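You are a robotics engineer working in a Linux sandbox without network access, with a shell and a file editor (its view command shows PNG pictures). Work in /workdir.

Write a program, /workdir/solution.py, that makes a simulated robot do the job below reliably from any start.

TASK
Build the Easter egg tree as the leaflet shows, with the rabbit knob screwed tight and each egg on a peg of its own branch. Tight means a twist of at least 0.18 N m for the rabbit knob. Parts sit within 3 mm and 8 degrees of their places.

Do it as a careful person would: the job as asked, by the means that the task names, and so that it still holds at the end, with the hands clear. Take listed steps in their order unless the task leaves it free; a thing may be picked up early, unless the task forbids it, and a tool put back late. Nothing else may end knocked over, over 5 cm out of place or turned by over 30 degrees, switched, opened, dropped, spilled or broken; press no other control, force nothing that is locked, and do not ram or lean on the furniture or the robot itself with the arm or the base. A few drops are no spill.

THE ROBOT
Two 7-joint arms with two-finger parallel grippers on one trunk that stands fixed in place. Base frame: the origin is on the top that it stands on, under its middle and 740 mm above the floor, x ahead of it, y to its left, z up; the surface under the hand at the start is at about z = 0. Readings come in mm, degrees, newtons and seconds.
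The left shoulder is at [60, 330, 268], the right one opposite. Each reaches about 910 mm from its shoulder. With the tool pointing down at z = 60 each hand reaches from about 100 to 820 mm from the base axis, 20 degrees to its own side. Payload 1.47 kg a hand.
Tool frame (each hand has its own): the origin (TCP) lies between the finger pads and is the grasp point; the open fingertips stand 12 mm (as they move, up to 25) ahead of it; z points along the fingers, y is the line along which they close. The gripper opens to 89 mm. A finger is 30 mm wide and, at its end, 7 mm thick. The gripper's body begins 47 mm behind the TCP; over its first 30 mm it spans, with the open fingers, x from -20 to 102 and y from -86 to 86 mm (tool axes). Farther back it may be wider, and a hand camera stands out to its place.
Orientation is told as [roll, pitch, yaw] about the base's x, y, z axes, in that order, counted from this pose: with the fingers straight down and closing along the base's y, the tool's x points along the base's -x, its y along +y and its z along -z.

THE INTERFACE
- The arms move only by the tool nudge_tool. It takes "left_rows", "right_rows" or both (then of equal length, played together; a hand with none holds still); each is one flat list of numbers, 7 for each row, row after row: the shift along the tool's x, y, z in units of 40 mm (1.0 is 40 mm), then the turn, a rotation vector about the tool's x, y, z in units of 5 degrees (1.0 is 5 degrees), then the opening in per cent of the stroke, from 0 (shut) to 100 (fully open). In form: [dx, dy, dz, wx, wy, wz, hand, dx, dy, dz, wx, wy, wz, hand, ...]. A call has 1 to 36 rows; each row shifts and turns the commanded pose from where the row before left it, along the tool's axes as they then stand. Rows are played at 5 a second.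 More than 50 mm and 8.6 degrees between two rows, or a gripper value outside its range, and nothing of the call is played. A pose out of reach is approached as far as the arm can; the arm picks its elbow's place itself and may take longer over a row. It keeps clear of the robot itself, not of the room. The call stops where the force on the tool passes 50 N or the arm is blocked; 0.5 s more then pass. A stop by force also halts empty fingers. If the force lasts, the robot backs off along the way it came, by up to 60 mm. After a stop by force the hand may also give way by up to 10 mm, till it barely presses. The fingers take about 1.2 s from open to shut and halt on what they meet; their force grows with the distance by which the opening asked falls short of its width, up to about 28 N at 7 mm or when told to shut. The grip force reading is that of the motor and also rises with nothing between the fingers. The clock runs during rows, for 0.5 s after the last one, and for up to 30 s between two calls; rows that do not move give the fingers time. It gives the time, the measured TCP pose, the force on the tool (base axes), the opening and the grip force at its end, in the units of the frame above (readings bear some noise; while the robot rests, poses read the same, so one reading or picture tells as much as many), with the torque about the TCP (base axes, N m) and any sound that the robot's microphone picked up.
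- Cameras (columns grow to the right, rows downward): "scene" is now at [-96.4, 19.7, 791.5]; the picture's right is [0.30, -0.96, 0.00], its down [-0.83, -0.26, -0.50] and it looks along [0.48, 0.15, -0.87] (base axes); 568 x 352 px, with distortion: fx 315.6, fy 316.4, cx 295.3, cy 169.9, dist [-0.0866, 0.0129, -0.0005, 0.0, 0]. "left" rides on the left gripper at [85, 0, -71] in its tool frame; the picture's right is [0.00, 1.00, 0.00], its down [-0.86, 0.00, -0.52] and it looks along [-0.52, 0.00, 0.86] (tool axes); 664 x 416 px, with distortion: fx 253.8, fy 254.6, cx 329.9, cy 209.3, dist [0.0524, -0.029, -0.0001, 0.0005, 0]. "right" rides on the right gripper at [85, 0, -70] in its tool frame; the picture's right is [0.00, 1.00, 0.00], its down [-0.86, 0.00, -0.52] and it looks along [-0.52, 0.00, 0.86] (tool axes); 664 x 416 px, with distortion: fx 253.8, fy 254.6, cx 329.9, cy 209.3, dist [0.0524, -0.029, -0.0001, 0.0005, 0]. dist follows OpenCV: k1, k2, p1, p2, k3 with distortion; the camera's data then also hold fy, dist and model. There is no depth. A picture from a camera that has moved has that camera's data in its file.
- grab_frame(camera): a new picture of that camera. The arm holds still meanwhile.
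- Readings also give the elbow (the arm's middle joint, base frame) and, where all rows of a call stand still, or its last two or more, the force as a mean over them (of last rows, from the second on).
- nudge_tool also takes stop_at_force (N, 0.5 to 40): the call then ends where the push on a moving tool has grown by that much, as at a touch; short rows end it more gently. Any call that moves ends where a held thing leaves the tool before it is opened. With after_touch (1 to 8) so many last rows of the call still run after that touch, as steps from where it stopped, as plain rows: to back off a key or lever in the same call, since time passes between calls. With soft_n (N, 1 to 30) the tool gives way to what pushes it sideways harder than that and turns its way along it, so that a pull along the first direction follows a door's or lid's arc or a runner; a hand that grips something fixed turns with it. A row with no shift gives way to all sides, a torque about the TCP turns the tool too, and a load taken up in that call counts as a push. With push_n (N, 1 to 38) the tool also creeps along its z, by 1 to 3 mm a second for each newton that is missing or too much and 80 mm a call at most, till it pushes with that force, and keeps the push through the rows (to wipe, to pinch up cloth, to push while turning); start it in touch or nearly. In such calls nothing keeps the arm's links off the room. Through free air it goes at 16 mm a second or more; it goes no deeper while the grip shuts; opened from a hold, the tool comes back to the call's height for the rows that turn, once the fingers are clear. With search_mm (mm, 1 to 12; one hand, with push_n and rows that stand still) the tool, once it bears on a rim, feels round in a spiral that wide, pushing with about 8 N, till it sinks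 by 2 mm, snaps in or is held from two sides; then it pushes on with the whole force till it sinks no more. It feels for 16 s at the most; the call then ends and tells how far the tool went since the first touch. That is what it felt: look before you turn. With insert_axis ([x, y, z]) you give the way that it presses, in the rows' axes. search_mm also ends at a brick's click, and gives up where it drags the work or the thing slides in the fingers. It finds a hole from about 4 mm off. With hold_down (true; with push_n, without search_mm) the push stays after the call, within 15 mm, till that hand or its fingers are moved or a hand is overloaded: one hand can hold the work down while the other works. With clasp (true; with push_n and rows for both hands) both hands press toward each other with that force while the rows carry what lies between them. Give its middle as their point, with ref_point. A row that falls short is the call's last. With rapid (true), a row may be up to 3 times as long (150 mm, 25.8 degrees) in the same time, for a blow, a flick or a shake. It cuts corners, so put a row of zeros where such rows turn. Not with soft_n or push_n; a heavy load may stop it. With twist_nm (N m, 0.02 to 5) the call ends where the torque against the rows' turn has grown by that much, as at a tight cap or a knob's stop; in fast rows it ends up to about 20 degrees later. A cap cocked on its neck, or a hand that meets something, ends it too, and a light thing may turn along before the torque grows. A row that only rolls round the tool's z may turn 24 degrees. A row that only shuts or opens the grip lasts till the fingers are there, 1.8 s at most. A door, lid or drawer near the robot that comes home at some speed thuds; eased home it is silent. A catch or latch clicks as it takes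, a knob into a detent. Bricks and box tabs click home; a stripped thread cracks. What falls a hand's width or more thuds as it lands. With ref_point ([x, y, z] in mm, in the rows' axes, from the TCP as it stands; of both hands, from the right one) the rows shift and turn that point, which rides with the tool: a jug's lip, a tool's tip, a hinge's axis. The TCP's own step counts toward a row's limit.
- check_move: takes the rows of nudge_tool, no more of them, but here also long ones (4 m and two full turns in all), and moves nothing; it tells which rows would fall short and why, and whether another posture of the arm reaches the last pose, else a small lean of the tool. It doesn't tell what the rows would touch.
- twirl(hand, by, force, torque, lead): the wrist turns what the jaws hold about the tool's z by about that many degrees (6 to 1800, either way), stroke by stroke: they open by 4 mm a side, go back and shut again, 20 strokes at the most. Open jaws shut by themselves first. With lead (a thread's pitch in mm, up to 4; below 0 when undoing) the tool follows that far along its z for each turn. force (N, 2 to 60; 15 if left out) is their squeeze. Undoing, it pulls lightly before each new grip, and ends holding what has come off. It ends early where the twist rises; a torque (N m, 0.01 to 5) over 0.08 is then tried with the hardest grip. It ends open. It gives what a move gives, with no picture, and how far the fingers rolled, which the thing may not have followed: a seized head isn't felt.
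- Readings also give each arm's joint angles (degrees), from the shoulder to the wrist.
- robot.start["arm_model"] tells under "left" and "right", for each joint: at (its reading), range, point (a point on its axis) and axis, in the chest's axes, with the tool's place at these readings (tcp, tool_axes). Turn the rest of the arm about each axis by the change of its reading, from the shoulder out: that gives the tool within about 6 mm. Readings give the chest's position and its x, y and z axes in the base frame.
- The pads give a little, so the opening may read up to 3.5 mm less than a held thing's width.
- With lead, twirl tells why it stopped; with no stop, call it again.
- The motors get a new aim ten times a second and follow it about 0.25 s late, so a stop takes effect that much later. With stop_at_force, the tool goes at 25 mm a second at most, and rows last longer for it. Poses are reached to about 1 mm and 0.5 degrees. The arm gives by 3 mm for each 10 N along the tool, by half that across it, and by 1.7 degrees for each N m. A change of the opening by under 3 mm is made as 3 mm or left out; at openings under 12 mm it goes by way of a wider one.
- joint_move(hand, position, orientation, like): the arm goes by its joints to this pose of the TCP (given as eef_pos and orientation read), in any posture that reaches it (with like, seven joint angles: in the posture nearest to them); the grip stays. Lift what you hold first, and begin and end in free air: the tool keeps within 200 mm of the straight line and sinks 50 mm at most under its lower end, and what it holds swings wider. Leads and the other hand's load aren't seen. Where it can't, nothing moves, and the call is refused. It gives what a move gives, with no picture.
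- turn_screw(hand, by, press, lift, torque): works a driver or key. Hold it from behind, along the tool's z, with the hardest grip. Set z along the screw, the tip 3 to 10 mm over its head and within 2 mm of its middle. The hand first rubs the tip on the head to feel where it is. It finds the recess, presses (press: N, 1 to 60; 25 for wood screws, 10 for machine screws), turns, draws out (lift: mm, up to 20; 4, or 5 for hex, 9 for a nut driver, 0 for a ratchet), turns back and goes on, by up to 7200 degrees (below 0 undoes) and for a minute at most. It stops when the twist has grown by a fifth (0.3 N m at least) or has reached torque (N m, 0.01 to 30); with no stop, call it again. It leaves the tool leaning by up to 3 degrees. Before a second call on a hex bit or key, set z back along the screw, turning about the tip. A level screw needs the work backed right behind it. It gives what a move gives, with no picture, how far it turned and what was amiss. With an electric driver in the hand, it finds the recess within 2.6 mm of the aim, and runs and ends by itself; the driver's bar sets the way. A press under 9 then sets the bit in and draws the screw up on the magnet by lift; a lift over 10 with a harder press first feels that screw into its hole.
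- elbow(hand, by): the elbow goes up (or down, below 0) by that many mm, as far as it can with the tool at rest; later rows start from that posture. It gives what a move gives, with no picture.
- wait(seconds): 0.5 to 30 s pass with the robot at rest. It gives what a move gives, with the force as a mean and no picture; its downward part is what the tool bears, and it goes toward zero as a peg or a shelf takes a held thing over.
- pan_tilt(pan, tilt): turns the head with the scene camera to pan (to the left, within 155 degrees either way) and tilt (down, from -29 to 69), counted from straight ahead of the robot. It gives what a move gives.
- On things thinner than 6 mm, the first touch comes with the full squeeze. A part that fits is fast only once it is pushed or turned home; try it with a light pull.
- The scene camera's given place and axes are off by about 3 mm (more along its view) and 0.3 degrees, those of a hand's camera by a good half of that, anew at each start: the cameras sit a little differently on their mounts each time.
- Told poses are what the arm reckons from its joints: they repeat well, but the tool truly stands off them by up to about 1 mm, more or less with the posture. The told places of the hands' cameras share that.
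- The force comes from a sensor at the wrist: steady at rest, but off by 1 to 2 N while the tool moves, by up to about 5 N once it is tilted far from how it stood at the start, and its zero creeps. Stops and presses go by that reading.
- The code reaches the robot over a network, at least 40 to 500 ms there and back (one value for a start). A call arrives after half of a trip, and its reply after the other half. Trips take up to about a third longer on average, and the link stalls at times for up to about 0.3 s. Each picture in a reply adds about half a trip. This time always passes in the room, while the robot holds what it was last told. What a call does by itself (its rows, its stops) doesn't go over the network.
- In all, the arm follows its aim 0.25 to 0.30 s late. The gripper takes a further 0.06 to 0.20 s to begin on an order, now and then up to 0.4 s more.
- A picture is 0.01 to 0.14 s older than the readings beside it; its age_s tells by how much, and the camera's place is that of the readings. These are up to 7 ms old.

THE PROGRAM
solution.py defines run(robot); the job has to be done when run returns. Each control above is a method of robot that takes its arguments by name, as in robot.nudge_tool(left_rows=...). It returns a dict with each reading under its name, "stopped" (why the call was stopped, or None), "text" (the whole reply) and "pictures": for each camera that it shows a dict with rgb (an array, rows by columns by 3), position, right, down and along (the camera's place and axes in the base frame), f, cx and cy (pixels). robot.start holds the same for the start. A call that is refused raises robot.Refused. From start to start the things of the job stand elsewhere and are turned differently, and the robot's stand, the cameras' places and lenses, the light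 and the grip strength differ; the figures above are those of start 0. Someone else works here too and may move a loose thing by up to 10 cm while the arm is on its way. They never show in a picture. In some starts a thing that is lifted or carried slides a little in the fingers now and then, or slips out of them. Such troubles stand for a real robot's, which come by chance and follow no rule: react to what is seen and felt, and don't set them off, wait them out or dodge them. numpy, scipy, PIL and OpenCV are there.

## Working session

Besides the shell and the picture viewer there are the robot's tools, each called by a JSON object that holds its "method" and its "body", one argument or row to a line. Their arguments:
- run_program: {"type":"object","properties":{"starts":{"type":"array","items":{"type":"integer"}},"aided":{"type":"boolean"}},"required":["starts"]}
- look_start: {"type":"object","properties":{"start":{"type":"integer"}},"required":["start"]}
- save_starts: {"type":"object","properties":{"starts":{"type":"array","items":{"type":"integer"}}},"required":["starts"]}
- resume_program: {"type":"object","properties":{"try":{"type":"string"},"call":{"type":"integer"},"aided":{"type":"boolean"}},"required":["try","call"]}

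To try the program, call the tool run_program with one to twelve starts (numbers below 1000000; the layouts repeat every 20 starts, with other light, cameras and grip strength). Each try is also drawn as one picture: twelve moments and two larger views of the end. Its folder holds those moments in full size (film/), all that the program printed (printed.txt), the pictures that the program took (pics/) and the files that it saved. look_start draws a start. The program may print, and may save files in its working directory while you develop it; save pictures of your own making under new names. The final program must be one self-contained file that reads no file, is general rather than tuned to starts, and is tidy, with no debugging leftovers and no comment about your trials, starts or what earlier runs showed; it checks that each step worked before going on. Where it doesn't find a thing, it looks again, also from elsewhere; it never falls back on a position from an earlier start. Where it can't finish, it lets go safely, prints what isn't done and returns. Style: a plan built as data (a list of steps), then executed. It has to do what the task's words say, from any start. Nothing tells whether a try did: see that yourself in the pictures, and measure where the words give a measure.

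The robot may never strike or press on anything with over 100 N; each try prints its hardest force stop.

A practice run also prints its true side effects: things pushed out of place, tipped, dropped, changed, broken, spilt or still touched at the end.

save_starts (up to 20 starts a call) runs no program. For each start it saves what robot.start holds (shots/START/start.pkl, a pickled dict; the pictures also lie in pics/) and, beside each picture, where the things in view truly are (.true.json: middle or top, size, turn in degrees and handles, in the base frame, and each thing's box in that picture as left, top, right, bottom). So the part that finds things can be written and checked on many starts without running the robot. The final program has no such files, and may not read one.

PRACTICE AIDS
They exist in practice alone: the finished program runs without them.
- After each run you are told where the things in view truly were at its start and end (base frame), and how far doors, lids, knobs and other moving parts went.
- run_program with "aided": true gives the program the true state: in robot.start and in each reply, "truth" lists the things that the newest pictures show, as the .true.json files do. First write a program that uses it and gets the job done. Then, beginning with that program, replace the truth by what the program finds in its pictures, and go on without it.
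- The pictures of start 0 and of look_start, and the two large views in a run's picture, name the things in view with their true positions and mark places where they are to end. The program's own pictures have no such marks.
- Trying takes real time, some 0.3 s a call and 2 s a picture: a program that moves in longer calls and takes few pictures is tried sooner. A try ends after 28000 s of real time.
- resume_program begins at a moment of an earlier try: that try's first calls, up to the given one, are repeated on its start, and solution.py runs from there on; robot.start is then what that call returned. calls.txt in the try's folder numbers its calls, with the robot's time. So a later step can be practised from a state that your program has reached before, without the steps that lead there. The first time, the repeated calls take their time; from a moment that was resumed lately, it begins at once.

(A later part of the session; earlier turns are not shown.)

View /workdir/pics/a.png

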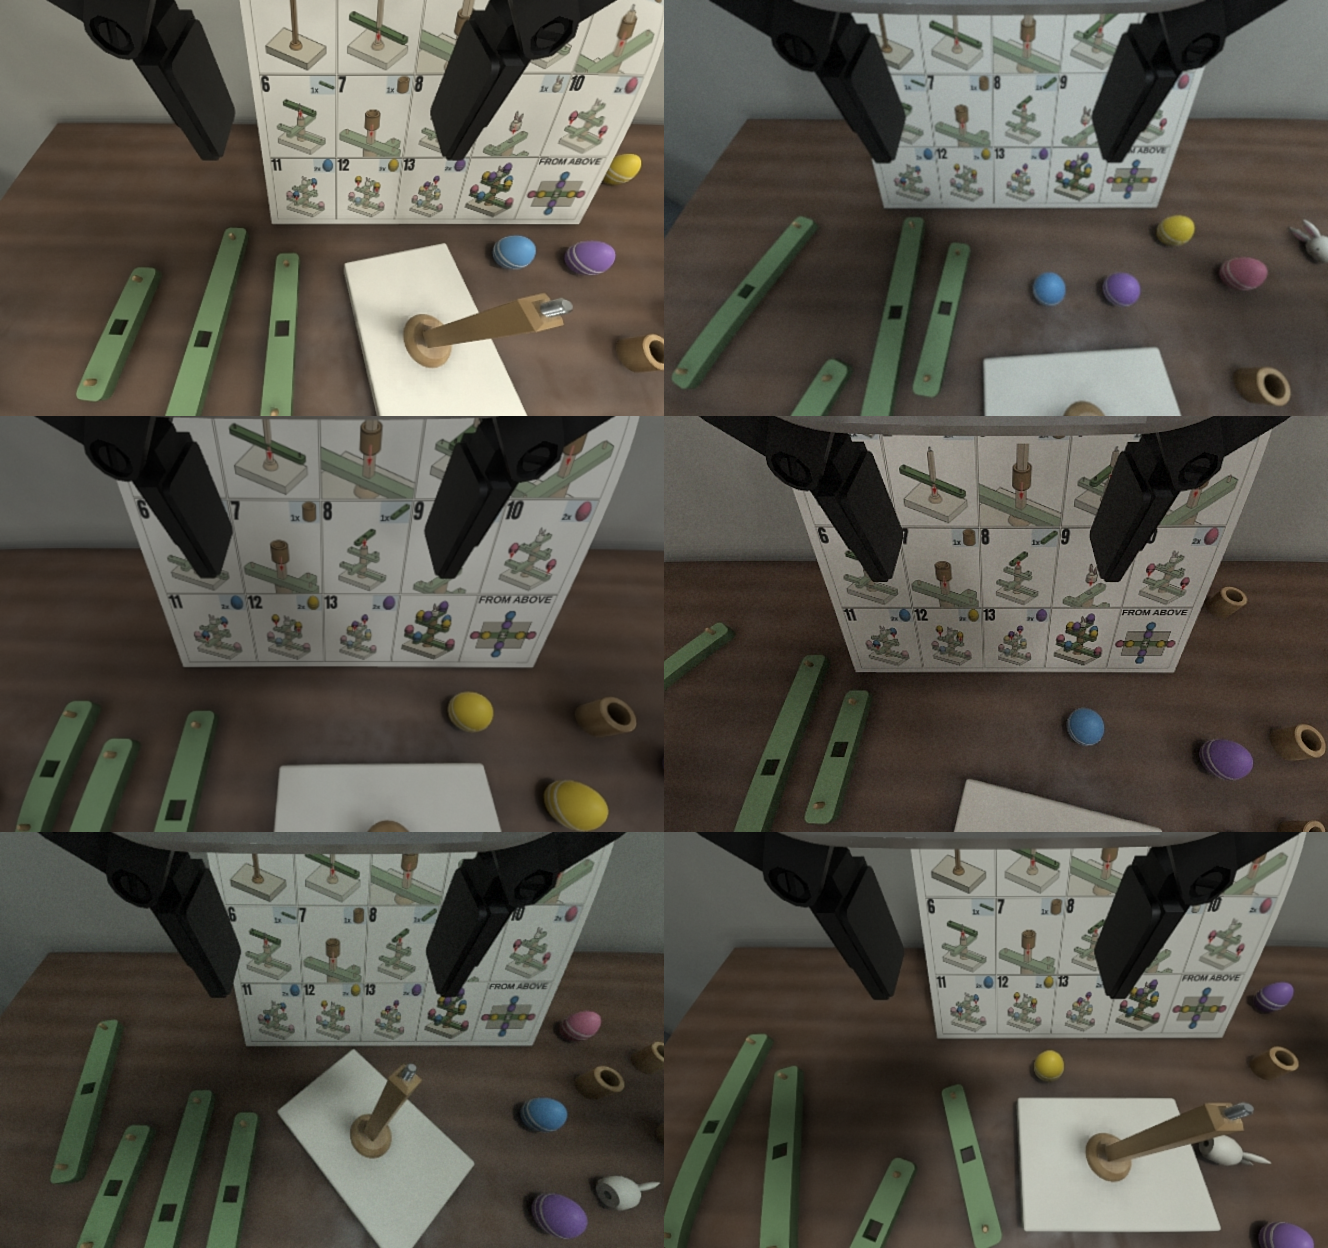

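```bash
mkdir -p /workdir/dev; cd /workdir/dev; cat > base.py <<'EOF'
import math
import numpy as np
import cv2
from scipy.spatial.transform import Rotation as Rot

R0 = np.diag([-1.0, 1.0, -1.0])

def rot_of(rpy):
    return Rot.from_euler("xyz", rpy, degrees=True).as_matrix() @ R0

def rpy_of(R):
    return Rot.from_matrix(R @ R0.T).as_euler("xyz", degrees=True)

def unit(v):
    v = np.asarray(v, float)
    return v / np.linalg.norm(v)

class Cam:
    def __init__(s, p):
        s.rgb = p.get("rgb")
        s.pos = np.array(p["position"], float)
        M = np.array([p["right"], p["down"], p["along"]], float)
        u, _, vt = np.linalg.svd(M)
        s.R = u @ vt
        s.K = np.array([[p["f"], 0, p["cx"]], [0, p.get("fy", p["f"]), p["cy"]], [0, 0, 1.0]])
        s.dist = np.array(p.get("dist", np.zeros(5)), float)
    def project(s, P):
        P = np.asarray(P, float)
        c = (P - s.pos) @ s.R.T
        z = np.maximum(c[..., 2], 1e-6)
        x, y = c[..., 0] / z, c[..., 1] / z
        k1, k2, p1, p2, k3 = s.dist
        r2 = np.minimum(x * x + y * y, 3.0)
        g = 1 + r2 * (k1 + r2 * (k2 + r2 * k3))
        xd = x * g + 2 * p1 * x * y + p2 * (r2 + 2 * x * x)
        yd = y * g + p1 * (r2 + 2 * y * y) + 2 * p2 * x * y
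        return np.stack([s.K[0, 0] * xd + s.K[0, 2], s.K[1, 1] * yd + s.K[1, 2]], -1)
    def rays(s, uv):
        uv = np.asarray(uv, float)
        n = cv2.undistortPointsIter(uv.reshape(-1, 1, 2), s.K, s.dist, None, None, (3, 30, 1e-9)).reshape(-1, 2)
        d = np.c_[n, np.ones(len(n))] @ s.R
        return (d / np.linalg.norm(d, axis=1, keepdims=True)).reshape(uv.shape[:-1] + (3,))
    def on_plane(s, uv, z):
        d = s.rays(uv)
        return s.pos + d * ((z - s.pos[2]) / d[..., 2:3])
EOF
cat > tools.py <<'EOF'
import json, pickle, glob, sys
from PIL import Image
from base import *
def load(png):
    d = json.load(open(png[:-4] + ".json")); d["rgb"] = np.array(Image.open(png).convert("RGB")); return Cam(d)
def sheet(files, out, cols=2, rot=180, scale=1):
    ims=[(Image.open(f).convert('RGB') if isinstance(f,str) else Image.fromarray(f)) for f in files]
    ims=[im.rotate(rot) for im in ims]
    ims=[im.resize((int(im.width*scale),int(im.height*scale)),Image.LANCZOS) for im in ims]
    w=max(i.width for i in ims);h=max(i.height for i in ims)
    W=Image.new('RGB',(w*cols,h*((len(ims)+cols-1)//cols)))
    for j,im in enumerate(ims): W.paste(im,((j%cols)*w,(j//cols)*h))
    W.save(out)
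EOF
python3 -c "
from tools import *
c=load('/workdir/shots/0/pics/000_scene.png')
print(c.on_plane(np.array([[245,103],[372,132]]),0))
c=load('/workdir/shots/0/pics/000_left.png')
print(c.on_plane(np.array([[221,214],[444,213]]),0))
# top corners by two views
cs=load('/workdir/shots/0/pics/000_scene.png')
d=cs.rays(np.array([[398,31.]]))[0]
for y in (-40,-20,0,20): print(cs.pos+d*(y-cs.pos[1])/d[1])
c=load('/workdir/shots/0/pics/000_scene.png')
print(c.on_plane(np.array([[296,208.]]),16))
"
```

```text
[[533.96160295 389.20385369   0.        ]
 [540.47821197 -34.69952374   0.        ]]
[[ 5.35152929e+02 -4.58624984e+01  0.00000000e+00]
 [ 5.33932155e+02  3.93296294e+02 -5.68434189e-14]]
[907.2691021 -40.        112.2735062]
[571.03154696 -20.         339.82007028]
[234.79399181   0.         567.36663437]
[-101.44356333   20.          794.91319846]
[[219.66374188 115.44366663  16.        ]]
```

```bash
cd /workdir/dev; cat > mo.py <<'EOF'

class Arm:
    def __init__(s, robot, side):
        s.robot, s.side = robot, side
        s.take(robot.start)
        s.grip = 100
    def take(s, r):
        s.r = r
        s.p = np.array(r[s.side + "_eef_pos"], float)
        s.R = rot_of(r[s.side + "_orientation"])
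    def rows(s, poses, step=40.0, turn=8.0, grip=None):
        g = s.grip if grip is None else grip
        out = []
        p, R = s.p, s.R
        for q, Q in poses:
            q = np.asarray(q, float)
            rv = Rot.from_matrix(R.T @ Q).as_rotvec(degrees=True)
            n = max(1, math.ceil(np.linalg.norm(q - p) / step), math.ceil(np.linalg.norm(rv) / turn))
            d = (q - p) / n
            dR = Rot.from_rotvec(rv / n, degrees=True).as_matrix()
            for i in range(n):
                out.append([*(R.T @ d / 40), *(rv / n / 5), g])
                R = R @ dR
            p, R = q, Q
        return out
    def play(s, rows, **kw):
        for i in range(0, len(rows), 36):
            r = s.robot.nudge_tool(**{s.side + "_rows": [float(v) for row in rows[i:i + 36] for v in row]}, **kw)
            s.take(r)
            if r["stopped"]:
                print("stopped:", r["stopped"])
                break
        return r
    def go(s, p, R=None, **kw):
        R = s.R if R is None else R
        r = s.play(s.rows([(p, R)], **{k: kw.pop(k) for k in ("step", "turn") if k in kw}), **kw)
        print(s.side, "go", np.round(p, 1), "err", np.round(s.p - p, 2), np.round(Rot.from_matrix(s.R @ R.T).as_rotvec(degrees=True), 2), r[s.side + "_joint angles"], "t", r["t"])
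        return r
    def cam_to(s, eye, R):
        return s.go(np.asarray(eye, float) - R @ np.array([85, 0, -71.0]), R)
    def look(s):
        return s.robot.grab_frame(camera=s.side)
EOF
cat > e1.py <<'EOF'

def run(robot):
    L = Arm(robot, "left"); Rr = Arm(robot, "right")
    r = L.go(L.p + [-100, 0, 20])
    print(r["text"]); print(r.keys(), r["pictures"].keys())
    R = rot_of([0, -35, 0])
    for z in (400, 310):
        for y in (310, 175, 40):
            L.cam_to([385 if z>350 else 375, y, z], R)
            r = L.look()
    print(r["text"]); print(r.keys())
    L.go([300,175,400], rot_of([0,0,0]))
EOF
cat base.py mo.py e1.py > ../solution.py; python3 -c "
from base import *
R=rot_of([0,-35,0]); print(R, R@np.array([-.52,0,.86]), -R@np.array([85,0,-71]))"
```

```text
[[-0.81915204  0.          0.57357644]
 [ 0.          1.          0.        ]
 [-0.57357644  0.         -0.81915204]] [ 0.9192348   0.         -0.40621101] [110.35185075   0.          -9.40579805]
```

{"method": "run_program", "body": {
  "starts": [0],
  "aided": true
}}

```text
start 0: the program ran to its end; ended at 14 s after 14 calls; force stops 0; side effects: none; picture: runs/004_start0/film.png
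truly, at the start (base frame, mm): egg tree foot middle [415.0, 142.0, 105.0], turned -96.0 degrees; longest branch middle [383.0, 414.0, 13.0], turned 7.0 degrees; wooden bead middle [345.0, 2.0, 17.0], turned 91.0 degrees; pink peg egg middle [402.0, -136.0, 25.0], turned -86.0 degrees; pink peg egg middle [503.0, -200.0, 25.0], turned -98.0 degrees; long branch middle [350.0, 651.0, 13.0], turned -160.0 degrees; wooden bead middle [243.0, -37.0, 17.0], turned 82.0 degrees; blue peg egg middle [295.0, -263.0, 25.0], turned 132.0 degrees; blue peg egg middle [137.0, -42.0, 25.0], turned -175.0 degrees; short branch middle [284.0, 345.0, 13.0], turned -4.0 degrees; wooden bead middle [202.0, 217.0, 17.0], turned 77.0 degrees; yellow peg egg middle [319.0, -158.0, 25.0], turned 175.0 degrees; yellow peg egg middle [482.0, -69.0, 25.0], turned 48.0 degrees; shortest branch middle [394.0, 540.0, 13.0], turned 177.0 degrees; purple peg egg middle [246.0, -133.0, 25.0], turned -177.0 degrees; purple peg egg middle [469.0, -305.0, 25.0], turned 152.0 degrees
truly, at the end (base frame, mm): egg tree foot middle [415.0, 142.0, 105.0], turned -96.0 degrees; longest branch middle [383.0, 414.0, 13.0], turned 7.0 degrees; wooden bead middle [345.0, 2.0, 17.0], turned 91.0 degrees; pink peg egg middle [402.0, -136.0, 25.0], turned -86.0 degrees; pink peg egg middle [503.0, -200.0, 25.0], turned -98.0 degrees; long branch middle [350.0, 651.0, 13.0], turned -160.0 degrees; wooden bead middle [243.0, -37.0, 17.0], turned 82.0 degrees; blue peg egg middle [295.0, -263.0, 25.0], turned 132.0 degrees; blue peg egg middle [137.0, -42.0, 25.0], turned -175.0 degrees; short branch middle [284.0, 345.0, 13.0], turned -4.0 degrees; wooden bead middle [202.0, 217.0, 17.0], turned 77.0 degrees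; yellow peg egg middle [319.0, -158.0, 25.0], turned 175.0 degrees; yellow peg egg middle [482.0, -69.0, 25.0], turned 48.0 degrees; shortest branch middle [394.0, 540.0, 13.0], turned 177.0 degrees; purple peg egg middle [246.0, -133.0, 25.0], turned -177.0 degrees; purple peg egg middle [469.0, -305.0, 25.0], turned 152.0 degrees
left go [252.8 170.1 376.6] err [-0.4  0.4  0.1] [ 0.  -0.1  0. ] [60.9, -44.5, -12.1, 128.1, -8.6, 95.7, -128.7] t 1.4
t: 1.4
left_eef_pos: [252.4, 170.5, 376.7]
left_orientation: [0.0, -0.1, 0.0]
left_force: [-0.1, 0.2, 0.1]
left_moment: [-0.02, -0.01, -0.01]
left_gripper_width: 88.8
left_grasp_force: 0.1
left_joint angles: [60.9, -44.5, -12.1, 128.1, -8.6, 95.7, -128.7]
left_elbow: [-12.9, 483.1, 512.8]
right_eef_pos: [422.0, -188.4, 310.5]
right_orientation: [0.0, 0.0, 0.1]
right_force: [0.1, -0.1, 0.0]
right_moment: [0.01, 0.01, 0.01]
right_gripper_width: 88.8
right_grasp_force: 0.0
right_joint angles: [82.3, -29.5, -48.5, 120.3, -22.0, 80.9, -138.7]
right_elbow: [83.9, -448.1, 540.0]
left joints allow a turn about the tool's z of: [130.0, -360.0]
chest position: [-0.1, 0.1, 268.0]
chest axes: [[1.0, 0.0001, 0.0], [-0.0001, 1.0, 0.0], [0.0, 0.0, 1.0]]
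head pan, tilt: [17.2, 60.1]
dict_keys(['stopped', 'text', 't', 'left_eef_pos', 'left_orientation', 'left_force', 'left_moment', 'left_gripper_width', 'left_grasp_force', 'left_joint angles', 'left_elbow', 'right_eef_pos', 'right_orientation', 'right_force', 'right_moment', 'right_gripper_width', 'right_grasp_force', 'right_joint angles', 'right_elbow', "left joints allow a turn about the tool's z of", 'chest position', 'chest axes', 'head pan, tilt', 'truth', 'pictures']) dict_keys([])
left go [495.4 310.  390.6] err [ 0.05  0.   -0.39] [0.16 0.3  0.11] [53.9, -44.0, -35.7, 132.0, -43.0, 56.5, -145.5] t 3.5
left go [495.4 175.  390.6] err [ 0.35 -0.3   0.81] [-0.33 -0.   -0.13] [59.0, -30.2, -26.4, 127.1, -38.6, 54.4, -131.9] t 5.2
left go [495.4  40.  390.6] err [-0.45 -0.3  -0.39] [ 0.33 -0.3   0.13] [63.2, -12.1, -19.0, 113.6, -34.2, 55.7, -122.1] t 6.7
left go [485.4 310.  300.6] err [-0.05 -0.6  -1.79] [ 0.   0.1 -0.2] [49.2, -44.2, -40.2, 146.4, -50.7, 42.8, -140.4] t 8.9
left go [485.4 175.  300.6] err [0.55 0.   1.01] [-0.25  0.1   0.13] [56.3, -29.4, -28.4, 140.4, -45.7, 41.9, -123.9] t 10.4
left go [485.4  40.  300.6] err [0.25 0.1  0.11] [ 0.  -0.1  0.1] [62.2, -11.2, -19.7, 126.5, -40.1, 43.6, -113.3] t 11.9
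taken
dict_keys(['stopped', 'text', 'taken', 'truth', 'pictures'])
left go [300 175 400] err [0.3 0.9 0.5] [-0.2 -0.1 -0.3] [66.7, -38.8, -20.5, 119.2, -12.7, 97.3, -131.6] t 14.0
```

```bash
cd /workdir/dev; ls -R ../runs/004_start0; cat ../runs/004_start0/calls.txt; python3 -c "
from tools import *
f=sorted(glob.glob('../runs/004_start0/pics/*left.png'))
print(f)
sheet(f[-6:],'../pics/a.png',cols=3)
"
```

```text
../runs/004_start0:
calls.txt
film
film.png
pics
printed.txt
solution.py

../runs/004_start0/film:
00_0s.png
01_0s.png
02_5s.png
03_5s.png
04_5s.png
05_5s.png
06_10s.png
07_10s.png
08_10s.png
09_10s.png
10_14s.png
11_14s.png

../runs/004_start0/pics:
000_left.json
000_left.png
000_right.json
000_right.png
000_scene.json
000_scene.png
003_left.json
003_left.png
006_left.json
006_left.png
008_left.json
008_left.png
010_left.json
010_left.png
013_left.json
013_left.png
015_left.json
015_left.png
1 1.4 s nudge_tool
2 3.5 s nudge_tool
3 3.8 s grab_frame
4 5.2 s nudge_tool
5 5.3 s grab_frame
6 6.7 s nudge_tool
7 6.7 s grab_frame
8 8.9 s nudge_tool
9 9.0 s grab_frame
10 10.4 s nudge_tool
11 10.5 s grab_frame
12 11.9 s nudge_tool
13 12.0 s grab_frame
14 14.0 s nudge_tool
['../runs/004_start0/pics/000_left.png', '../runs/004_start0/pics/003_left.png', '../runs/004_start0/pics/006_left.png', '../runs/004_start0/pics/008_left.png', '../runs/004_start0/pics/010_left.png', '../runs/004_start0/pics/013_left.png', '../runs/004_start0/pics/015_left.png']
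```

View /workdir/pics/a.png

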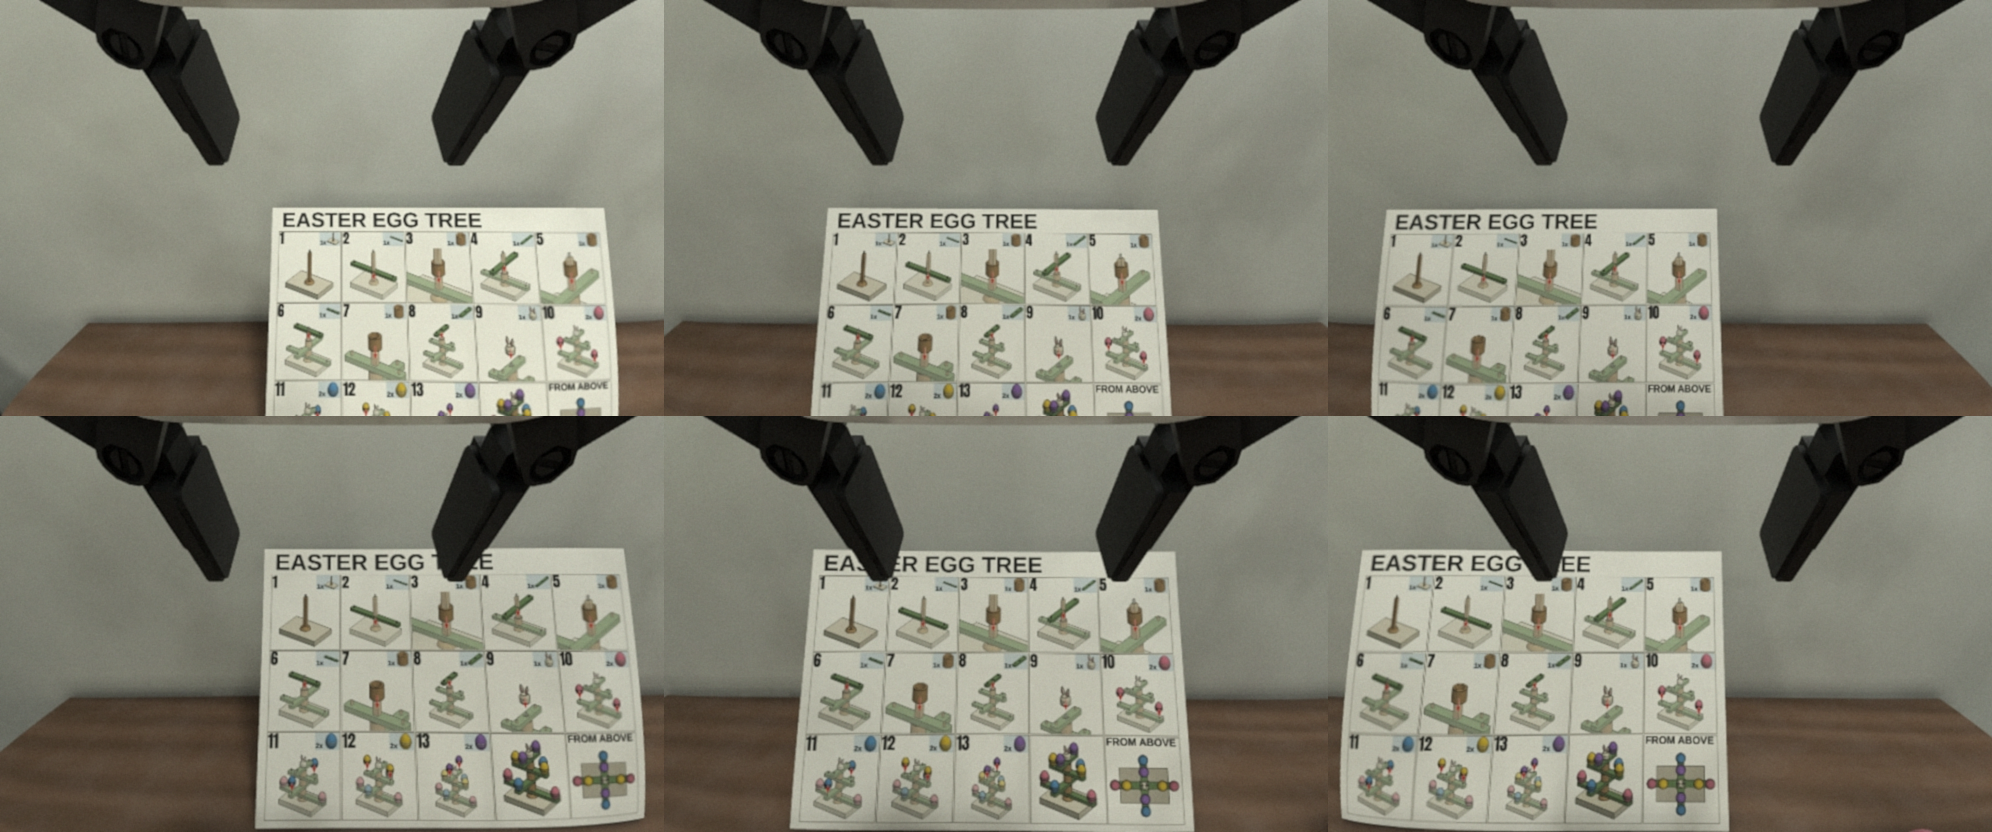

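View /workdir/runs/004_start0/film.png

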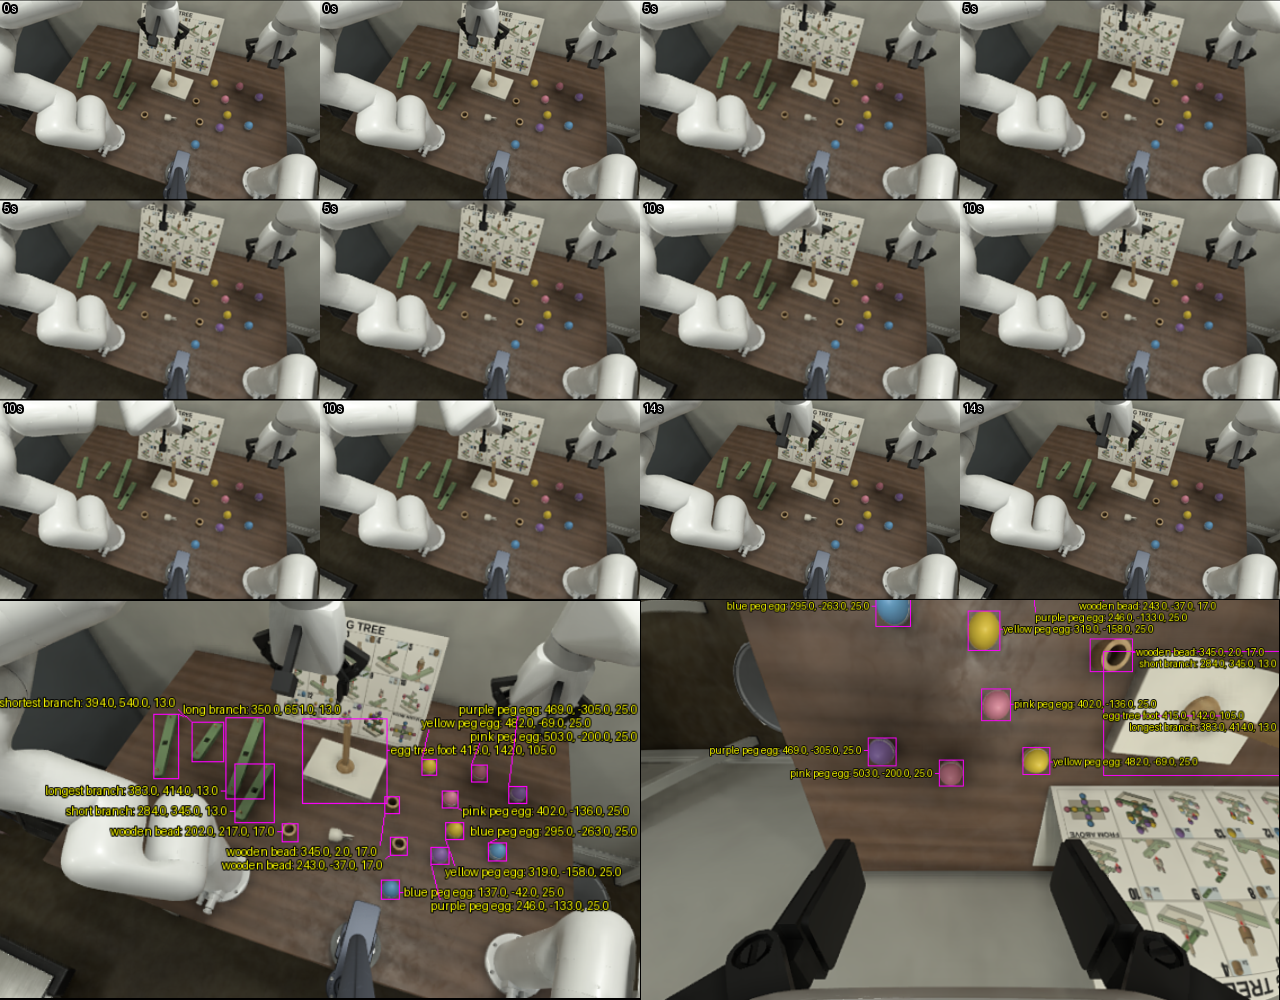

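```bash
cd /workdir/dev; cat >> tools.py <<'EOF'
def tri(obs):
    A=np.zeros((3,3));b=np.zeros(3)
    for c,uv in obs:
        d=c.rays(np.array([uv],float))[0];M=np.eye(3)-np.outer(d,d);A+=M;b+=M@c.pos
    P=np.linalg.solve(A,b)
    return P,[np.round(c.project(P)-uv,1) for c,uv in obs]
def rect(c,o,u,v,W,H,res):
    xs,ys=np.meshgrid(np.arange(0,W,res),np.arange(0,H,res))
    P=np.asarray(o)+xs[...,None]*np.asarray(u)+ys[...,None]*np.asarray(v)
    uv=c.project(P).astype(np.float32)
    return cv2.remap(c.rgb,uv[...,0],uv[...,1],cv2.INTER_CUBIC)
EOF
python3 -c "
from tools import *
f=sorted(glob.glob('../runs/004_start0/pics/*left.png'))[-6:]
C=[load(x) for x in f]
fl=lambda x,y:(663-x%664,415-y%416)
TL=tri([(C[0],fl(274,208)),(C[2],fl(1387,209)),(C[3],fl(265,548)),(C[5],fl(1363,550))]);print(TL)
TR=tri([(C[0],fl(604,208)),(C[2],fl(1717,209)),(C[3],fl(623,548)),(C[5],fl(1721,551))]);print(TR)
BL=tri([(C[3],fl(255,828)),(C[4],fl(790,828))]);print(BL)
o=TL[0];u=unit(TR[0]-o);v=unit(np.array([535,o[1],0])-o)
im=np.mean([rect(C[i],o,u,v,440,340,0.3).astype(float) for i in (4,)],0)
Image.fromarray(im.astype(np.uint8)).save('../pics/a.png')
"
```

```text
(array([684.70574906, 386.90454066, 264.19732147]), [array([0.6, 0.9]), array([ 0.1, -0.3]), array([-1. , -0.8]), array([0.4, 0. ])])
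(array([682.98824835, -32.39794143, 263.26635267]), [array([0.6, 0.2]), array([0.4, 0.3]), array([-0.8, -0.8]), array([-0.3,  0.3])])
(array([535.88149362, 390.30894906,   2.20895747]), [array([-0.1,  0.5]), array([ 0.2, -0.5])])
```

View /workdir/pics/a.png

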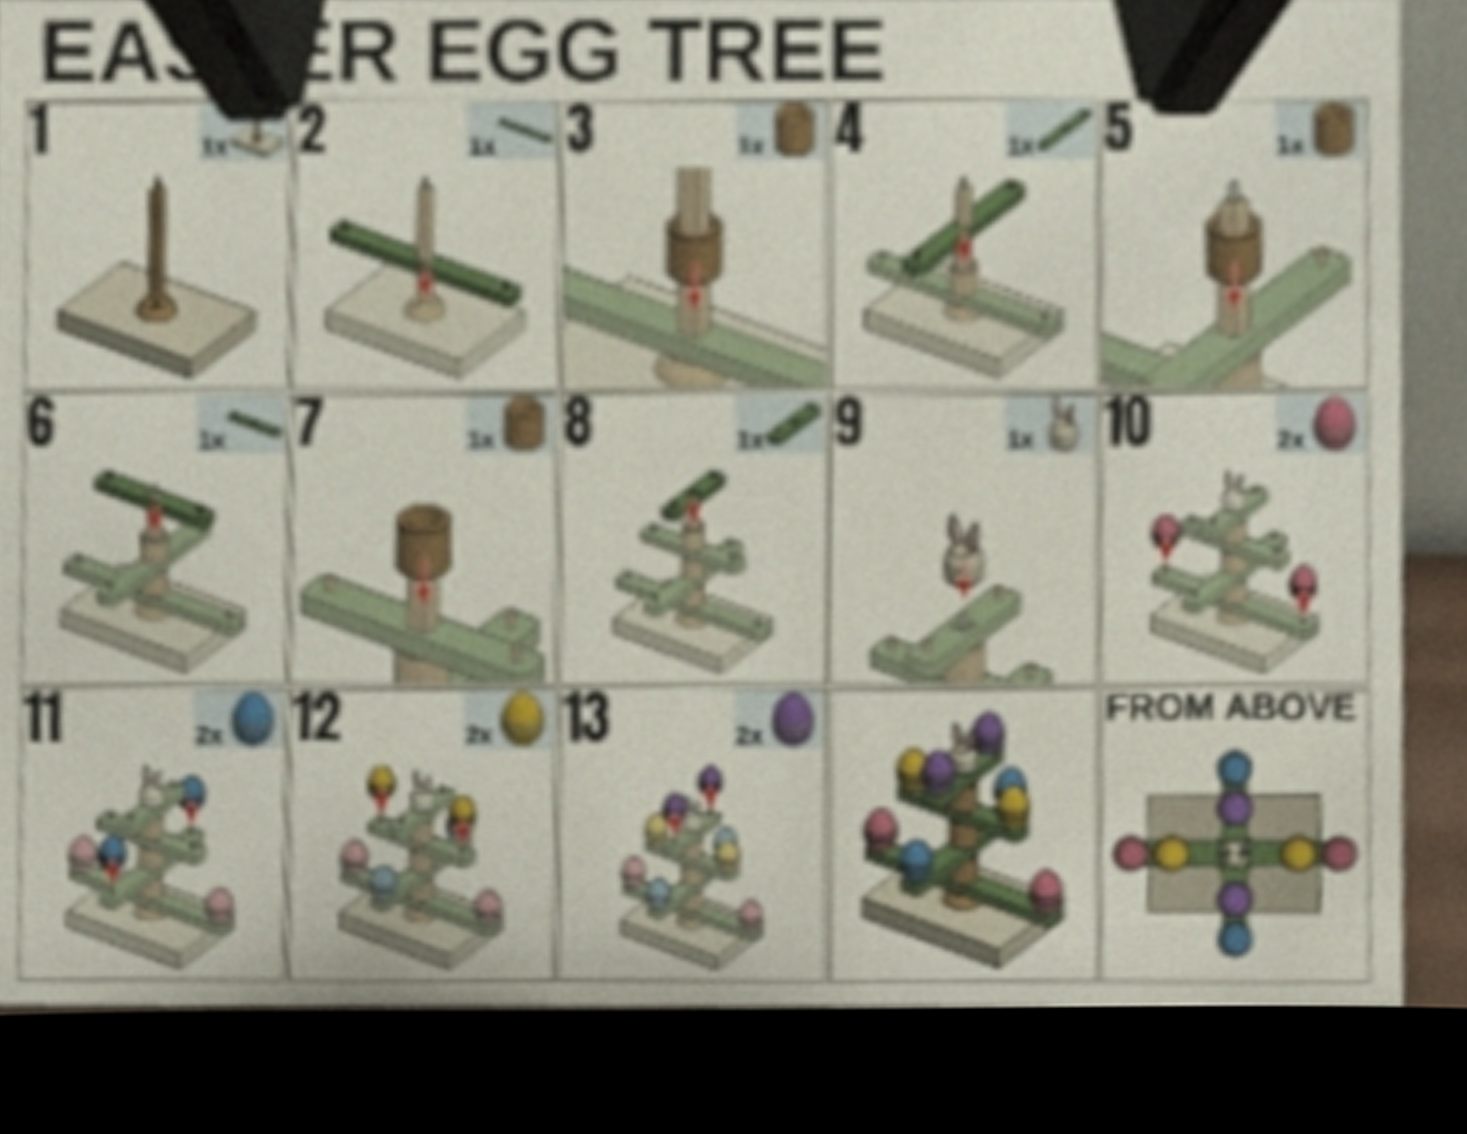

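```bash
cd /workdir/dev; cat > e2.py <<'EOF'

def run(robot):
    L = Arm(robot, "left"); Rr = Arm(robot, "right")
    D = lambda yaw: rot_of([0, 0, yaw])
    P = np.array([415, 142, 0.])
    # post from above, several yaws
    for yaw, off, z in ((-6, 45, 232), (-6, 0, 240), (-6, 85, 235), (-50, 30, 235), (-96, 30, 235), (-96, 0, 240)):
        R = D(yaw)
        L.go(P - R[:, 0] * off + [0, 0, z], R); L.look()
    L.go([300, 142, 330], D(-6))
    # post from the side
    R = rot_of([0, -50, -6])
    for z in (235, 170):
        L.cam_to([280, 156, z], R); L.look()
    L.go([330, 150, 300], D(0))
    # short branch
    B = np.array([284, 345, 0.])
    L.go(B + [0, 0, 280], D(0))
    for yaw, off, z in ((-4, 0, 90), (-4, 70, 50), (-4, 0, 40), (-94, 0, 60), (-94, 60, 50), (-94, -40, 45)):
        R = D(yaw)
        L.go(B - R[:, 0] * off + [0, 0, z], R); L.look()
    L.go(B + [0, 0, 120], D(-45))
    # knob and bead
    K = np.array([219, 115, 0.])
    L.go(K + [0, 0, 120], D(-45))
    for yaw, off, z in ((-17, 60, 55), (-17, 0, 55), (-107, 0, 55), (-107, 60, 55), (-107, -20, 55)):
        R = D(yaw)
        L.go(K - R[:, 0] * off + [0, 0, z], R); L.look()
    K = np.array([202, 217, 0.])
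    for yaw, off, z in ((-107, 70, 60), (-107, 0, 55)):
        R = D(yaw)
        L.go(K - R[:, 0] * off + [0, 0, z], R); L.look()
    L.go(L.p + [0, 0, 100])
    K = np.array([319, -158, 0.])
    for yaw, off, z in ((0, 0, 150), (0, 70, 72), (0, 0, 72), (0, -40, 72)):
        R = D(yaw)
        Rr.go(K - R[:, 0] * off + [0, 0, z], R); Rr.look()
EOF
cat base.py mo.py e2.py > ../solution.py
```

```text
(no output)
```

{"method": "run_program", "body": {
  "starts": [0],
  "aided": true
}}

```text
start 0: the program ran to its end; ended at 46 s after 56 calls; force stops 0; side effects: none; picture: runs/005_start0/film.png
truly, at the start (base frame, mm): egg tree foot middle [415.0, 142.0, 105.0], turned -96.0 degrees; longest branch middle [383.0, 414.0, 13.0], turned 7.0 degrees; wooden bead middle [345.0, 2.0, 17.0], turned 91.0 degrees; pink peg egg middle [402.0, -136.0, 25.0], turned -86.0 degrees; pink peg egg middle [503.0, -200.0, 25.0], turned -98.0 degrees; long branch middle [350.0, 651.0, 13.0], turned -160.0 degrees; wooden bead middle [243.0, -37.0, 17.0], turned 82.0 degrees; blue peg egg middle [295.0, -263.0, 25.0], turned 132.0 degrees; blue peg egg middle [137.0, -42.0, 25.0], turned -175.0 degrees; short branch middle [284.0, 345.0, 13.0], turned -4.0 degrees; wooden bead middle [202.0, 217.0, 17.0], turned 77.0 degrees; yellow peg egg middle [319.0, -158.0, 25.0], turned 175.0 degrees; yellow peg egg middle [482.0, -69.0, 25.0], turned 48.0 degrees; shortest branch middle [394.0, 540.0, 13.0], turned 177.0 degrees; purple peg egg middle [246.0, -133.0, 25.0], turned -177.0 degrees; purple peg egg middle [469.0, -305.0, 25.0], turned 152.0 degrees
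truly, at the end (base frame, mm): egg tree foot middle [415.0, 142.0, 105.0], turned -96.0 degrees; longest branch middle [383.0, 414.0, 13.0], turned 7.0 degrees; wooden bead middle [345.0, 2.0, 17.0], turned 91.0 degrees; pink peg egg middle [402.0, -136.0, 25.0], turned -86.0 degrees; pink peg egg middle [503.0, -200.0, 25.0], turned -98.0 degrees; wooden bead middle [243.0, -37.0, 17.0], turned 82.0 degrees; blue peg egg middle [295.0, -263.0, 25.0], turned 132.0 degrees; blue peg egg middle [137.0, -42.0, 25.0], turned -175.0 degrees; short branch middle [284.0, 345.0, 13.0], turned -4.0 degrees; wooden bead middle [202.0, 217.0, 17.0], turned 77.0 degrees; yellow peg egg middle [319.0, -158.0, 25.0], turned 175.0 degrees; yellow peg egg middle [482.0, -69.0, 25.0], turned 48.0 degrees; shortest branch middle [394.0, 540.0, 13.0], turned 177.0 degrees; purple peg egg middle [246.0, -133.0, 25.0], turned -177.0 degrees; purple peg egg middle [469.0, -305.0, 25.0], turned 152.0 degrees; rabbit knob middle [228.0, 97.0, 15.0], turned -83.0 degrees
 go [284. 345.  90.] err [ 0.2 -0.4  0.1] [ 0.21  0.19 -0.2 ] [65.0, -102.9, -71.2, 167.2, -74.4, 106.9, -131.8] t 20.7
left go [353.8 340.1  50. ] err [ 0.57  0.48 -0.5 ] [-0.11 -0.19 -0.1 ] [76.6, -95.6, -83.5, 156.6, -86.4, 97.5, -131.0] t 22.0
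left go [284. 345.  40.] err [-0.1 -0.7  1.2] [-0.21 -0.09  0.3 ] [58.3, -97.5, -85.2, 170.4, -86.5, 97.9, -135.1] t 23.0
left go [284. 345.  60.] err [ 0.7 -1.1 -9.3] [ 0.  0. 48.] [61.9, -115.5, -84.4, 169.6, -89.5, 116.0, -175.7] t 24.9
left go [279.8 285.1  50. ] err [ 4.59 56.75  0.8 ] [ 2.30e-01 -3.00e-02  4.71e+01] [62.6, -115.2, -84.3, 169.7, -89.4, 116.0, -175.8] t 25.8
left go [286.8 384.9  45. ] err [ -1.89 -44.1    5.5 ] [ 0.68 -0.09 46.6 ] [63.7, -115.7, -84.2, 169.5, -89.6, 116.9, -175.5] t 26.7
left go [284. 345. 120.] err [0.1 0.  0.8] [0.  0.  0.1] [68.7, -103.1, -63.2, 164.6, -67.4, 109.5, -170.8] t 27.7
left go [219. 115. 120.] err [0.6 0.7 0.6] [0.21 0.21 0.2 ] [122.2, -75.5, -65.5, 159.0, -62.0, 85.0, -121.7] t 29.5
left go [276.4  97.5  55. ] err [ 0.12 -0.56  0.2 ] [-0.28 -0.23  0.1 ] [127.1, -68.8, -84.3, 152.9, -75.4, 73.5, -97.9] t 30.9
left go [219. 115.  55.] err [0.  0.5 0.1] [-0.13  0.25 -0.3 ] [122.2, -69.6, -80.0, 162.5, -74.1, 73.4, -93.1] t 32.1
left go [219. 115.  55.] err [-0.3 -0.4  0.2] [-0.07  0.12  2.4 ] [128.4, -104.9, -81.9, 161.3, -87.1, 106.6, -175.5] t 35.3
left go [201.5  57.6  55. ] err [0.24 0.18 0.1 ] [ 0.45 -0.24  0.2 ] [144.4, -94.6, -82.4, 153.7, -85.2, 97.9, -168.7] t 36.3
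left go [224.8 134.1  55. ] err [ -9.95 -29.43   0.2 ] [ 0.07 -0.12  0.2 ] [133.6, -115.6, -81.3, 160.2, -91.3, 117.1, -175.4] t 37.8
left go [181.5 150.1  60. ] err [-1.43 -0.96  0.9 ] [ 0.04 -0.22  0.2 ] [121.8, -115.7, -81.1, 170.6, -85.9, 116.9, -175.5] t 39.0
left go [202. 217.  55.] err [-21.6 -68.    5.8] [ 0.16 -0.15  0.2 ] [122.0, -115.7, -81.0, 170.4, -85.9, 117.0, -175.5] t 39.9
left go [180.4 149.  160.8] err [-0.6  0.   0. ] [-0.15 -0.16 -0.1 ] [131.8, -99.7, -53.2, 161.4, -57.7, 110.6, -171.0] t 41.1
right go [ 319. -158.  150.] err [ 0.  -0.7  0. ] [-0.1 -0.1 -0. ] [78.1, -34.6, -43.9, 153.7, -28.4, 56.3, -123.5] t 42.7
right go [ 389. -158.   72.] err [0.4 0.6 0.7] [-0.   0.1  0.2] [96.4, -5.3, -69.7, 148.3, -8.7, 33.9, -146.1] t 44.1
right go [ 319. -158.   72.] err [-0.3  0.2 -0.5] [ 0.2 -0.1 -0.4] [84.0, -21.0, -55.3, 159.3, -29.5, 36.5, -124.6] t 45.2
right go [ 279. -158.   72.] err [-0.1 -0.1 -0.2] [ 0.2 -0.1  0.1] [79.6, -27.6, -48.3, 165.1, -33.3, 38.7, -118.3] t 46.0
```

```bash
cd /workdir/dev; head -12 ../runs/005_start0/printed.txt; python3 -c "
from tools import *
f=sorted(glob.glob('../runs/005_start0/pics/*.png'))[3:]
print(f)
sheet(f[:8],'../pics/a.png',cols=3)
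sheet(f[8:17],'../pics/b.png',cols=3)
sheet(f[17:],'../pics/c.png',cols=3)
"
```

```text
left go [459.8 137.3 232. ] err [ 0.05 -0.1   0.  ] [-0.09  0.11  0.1 ] [63.5, -6.1, -36.6, 121.6, -3.8, 63.4, -157.2] t 1.8
left go [415. 142. 240.] err [-0.4  0.6 -0.4] [ 0.08 -0.21  0.1 ] [62.9, -16.2, -32.1, 129.1, -9.5, 64.9, -150.0] t 2.8
left go [499.5 133.1 235. ] err [ 0.87 -0.22  0.9 ] [ 0.2  -0.02  0.2 ] [61.1, 2.8, -37.6, 113.0, 1.7, 64.9, -163.0] t 4.1
left go [434.3 119.  235. ] err [-0.68  0.38 -0.6 ] [-0.2   0.09 -0.4 ] [112.0, -32.4, -71.0, 122.7, -31.9, 71.8, -175.2] t 6.1
left go [411.9 112.2 235. ] err [ 4.44  0.84 -0.2 ] [-0.3   0.21  9.6 ] [162.0, -111.2, -38.5, 118.0, -87.3, 144.1, -175.3] t 8.0
left go [415. 142. 240.] err [ -0.3 -26.8  -4.2] [-0.3   0.21  9.1 ] [169.5, -116.0, -30.9, 118.2, -92.2, 152.2, -175.4] t 8.9
left go [300 142 330] err [ 0.1 -0.5  0.5] [ 0.4  -0.04  0.  ] [144.6, -84.4, -39.6, 122.9, -51.8, 126.6, -82.9] t 11.7
left go [388.4 144.6 254.5] err [ 0.07 -0.3   0.62] [0.02 0.2  0.  ] [123.3, -97.8, -50.5, 164.1, -106.4, 112.2, -94.8] t 13.7
left go [388.4 144.6 189.5] err [ 0.17  0.5  -0.28] [-0.05  0.11 -0.18] [113.3, -96.2, -66.3, 170.4, -118.5, 102.7, -92.4] t 14.8
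left go [330 150 300] err [-0.2 -0.7 -0.7] [ 0.1 -0.3 -0.1] [134.3, -82.2, -46.0, 126.4, -54.3, 118.4, -86.9] t 17.0
left go [284. 345. 280.] err [-1.5  0.   0.1] [-0.2  0.1  0.4] [109.4, -104.7, -30.1, 139.2, -46.0, 137.5, -99.3] t 18.9
left go [284. 345.  90.] err [ 0.2 -0.4  0.1] [ 0.21  0.19 -0.2 ] [65.0, -102.9, -71.2, 167.2, -74.4, 106.9, -131.8] t 20.7
['../runs/005_start0/pics/002_left.png', '../runs/005_start0/pics/004_left.png', '../runs/005_start0/pics/006_left.png', '../runs/005_start0/pics/009_left.png', '../runs/005_start0/pics/011_left.png', '../runs/005_start0/pics/013_left.png', '../runs/005_start0/pics/017_left.png', '../runs/005_start0/pics/019_left.png', '../runs/005_start0/pics/024_left.png', '../runs/005_start0/pics/026_left.png', '../runs/005_start0/pics/029_left.png', '../runs/005_start0/pics/031_left.png', '../runs/005_start0/pics/033_left.png', '../runs/005_start0/pics/035_left.png', '../runs/005_start0/pics/040_left.png', '../runs/005_start0/pics/042_left.png', '../runs/005_start0/pics/045_left.png', '../runs/005_start0/pics/047_left.png', '../runs/005_start0/pics/049_left.png', '../runs/005_start0/pics/051_left.png', '../runs/005_start0/pics/053_left.png', '../runs/005_start0/pics/057_right.png', '../runs/005_start0/pics/059_right.png', '../runs/005_start0/pics/061_right.png', '../runs/005_start0/pics/063_right.png']
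```

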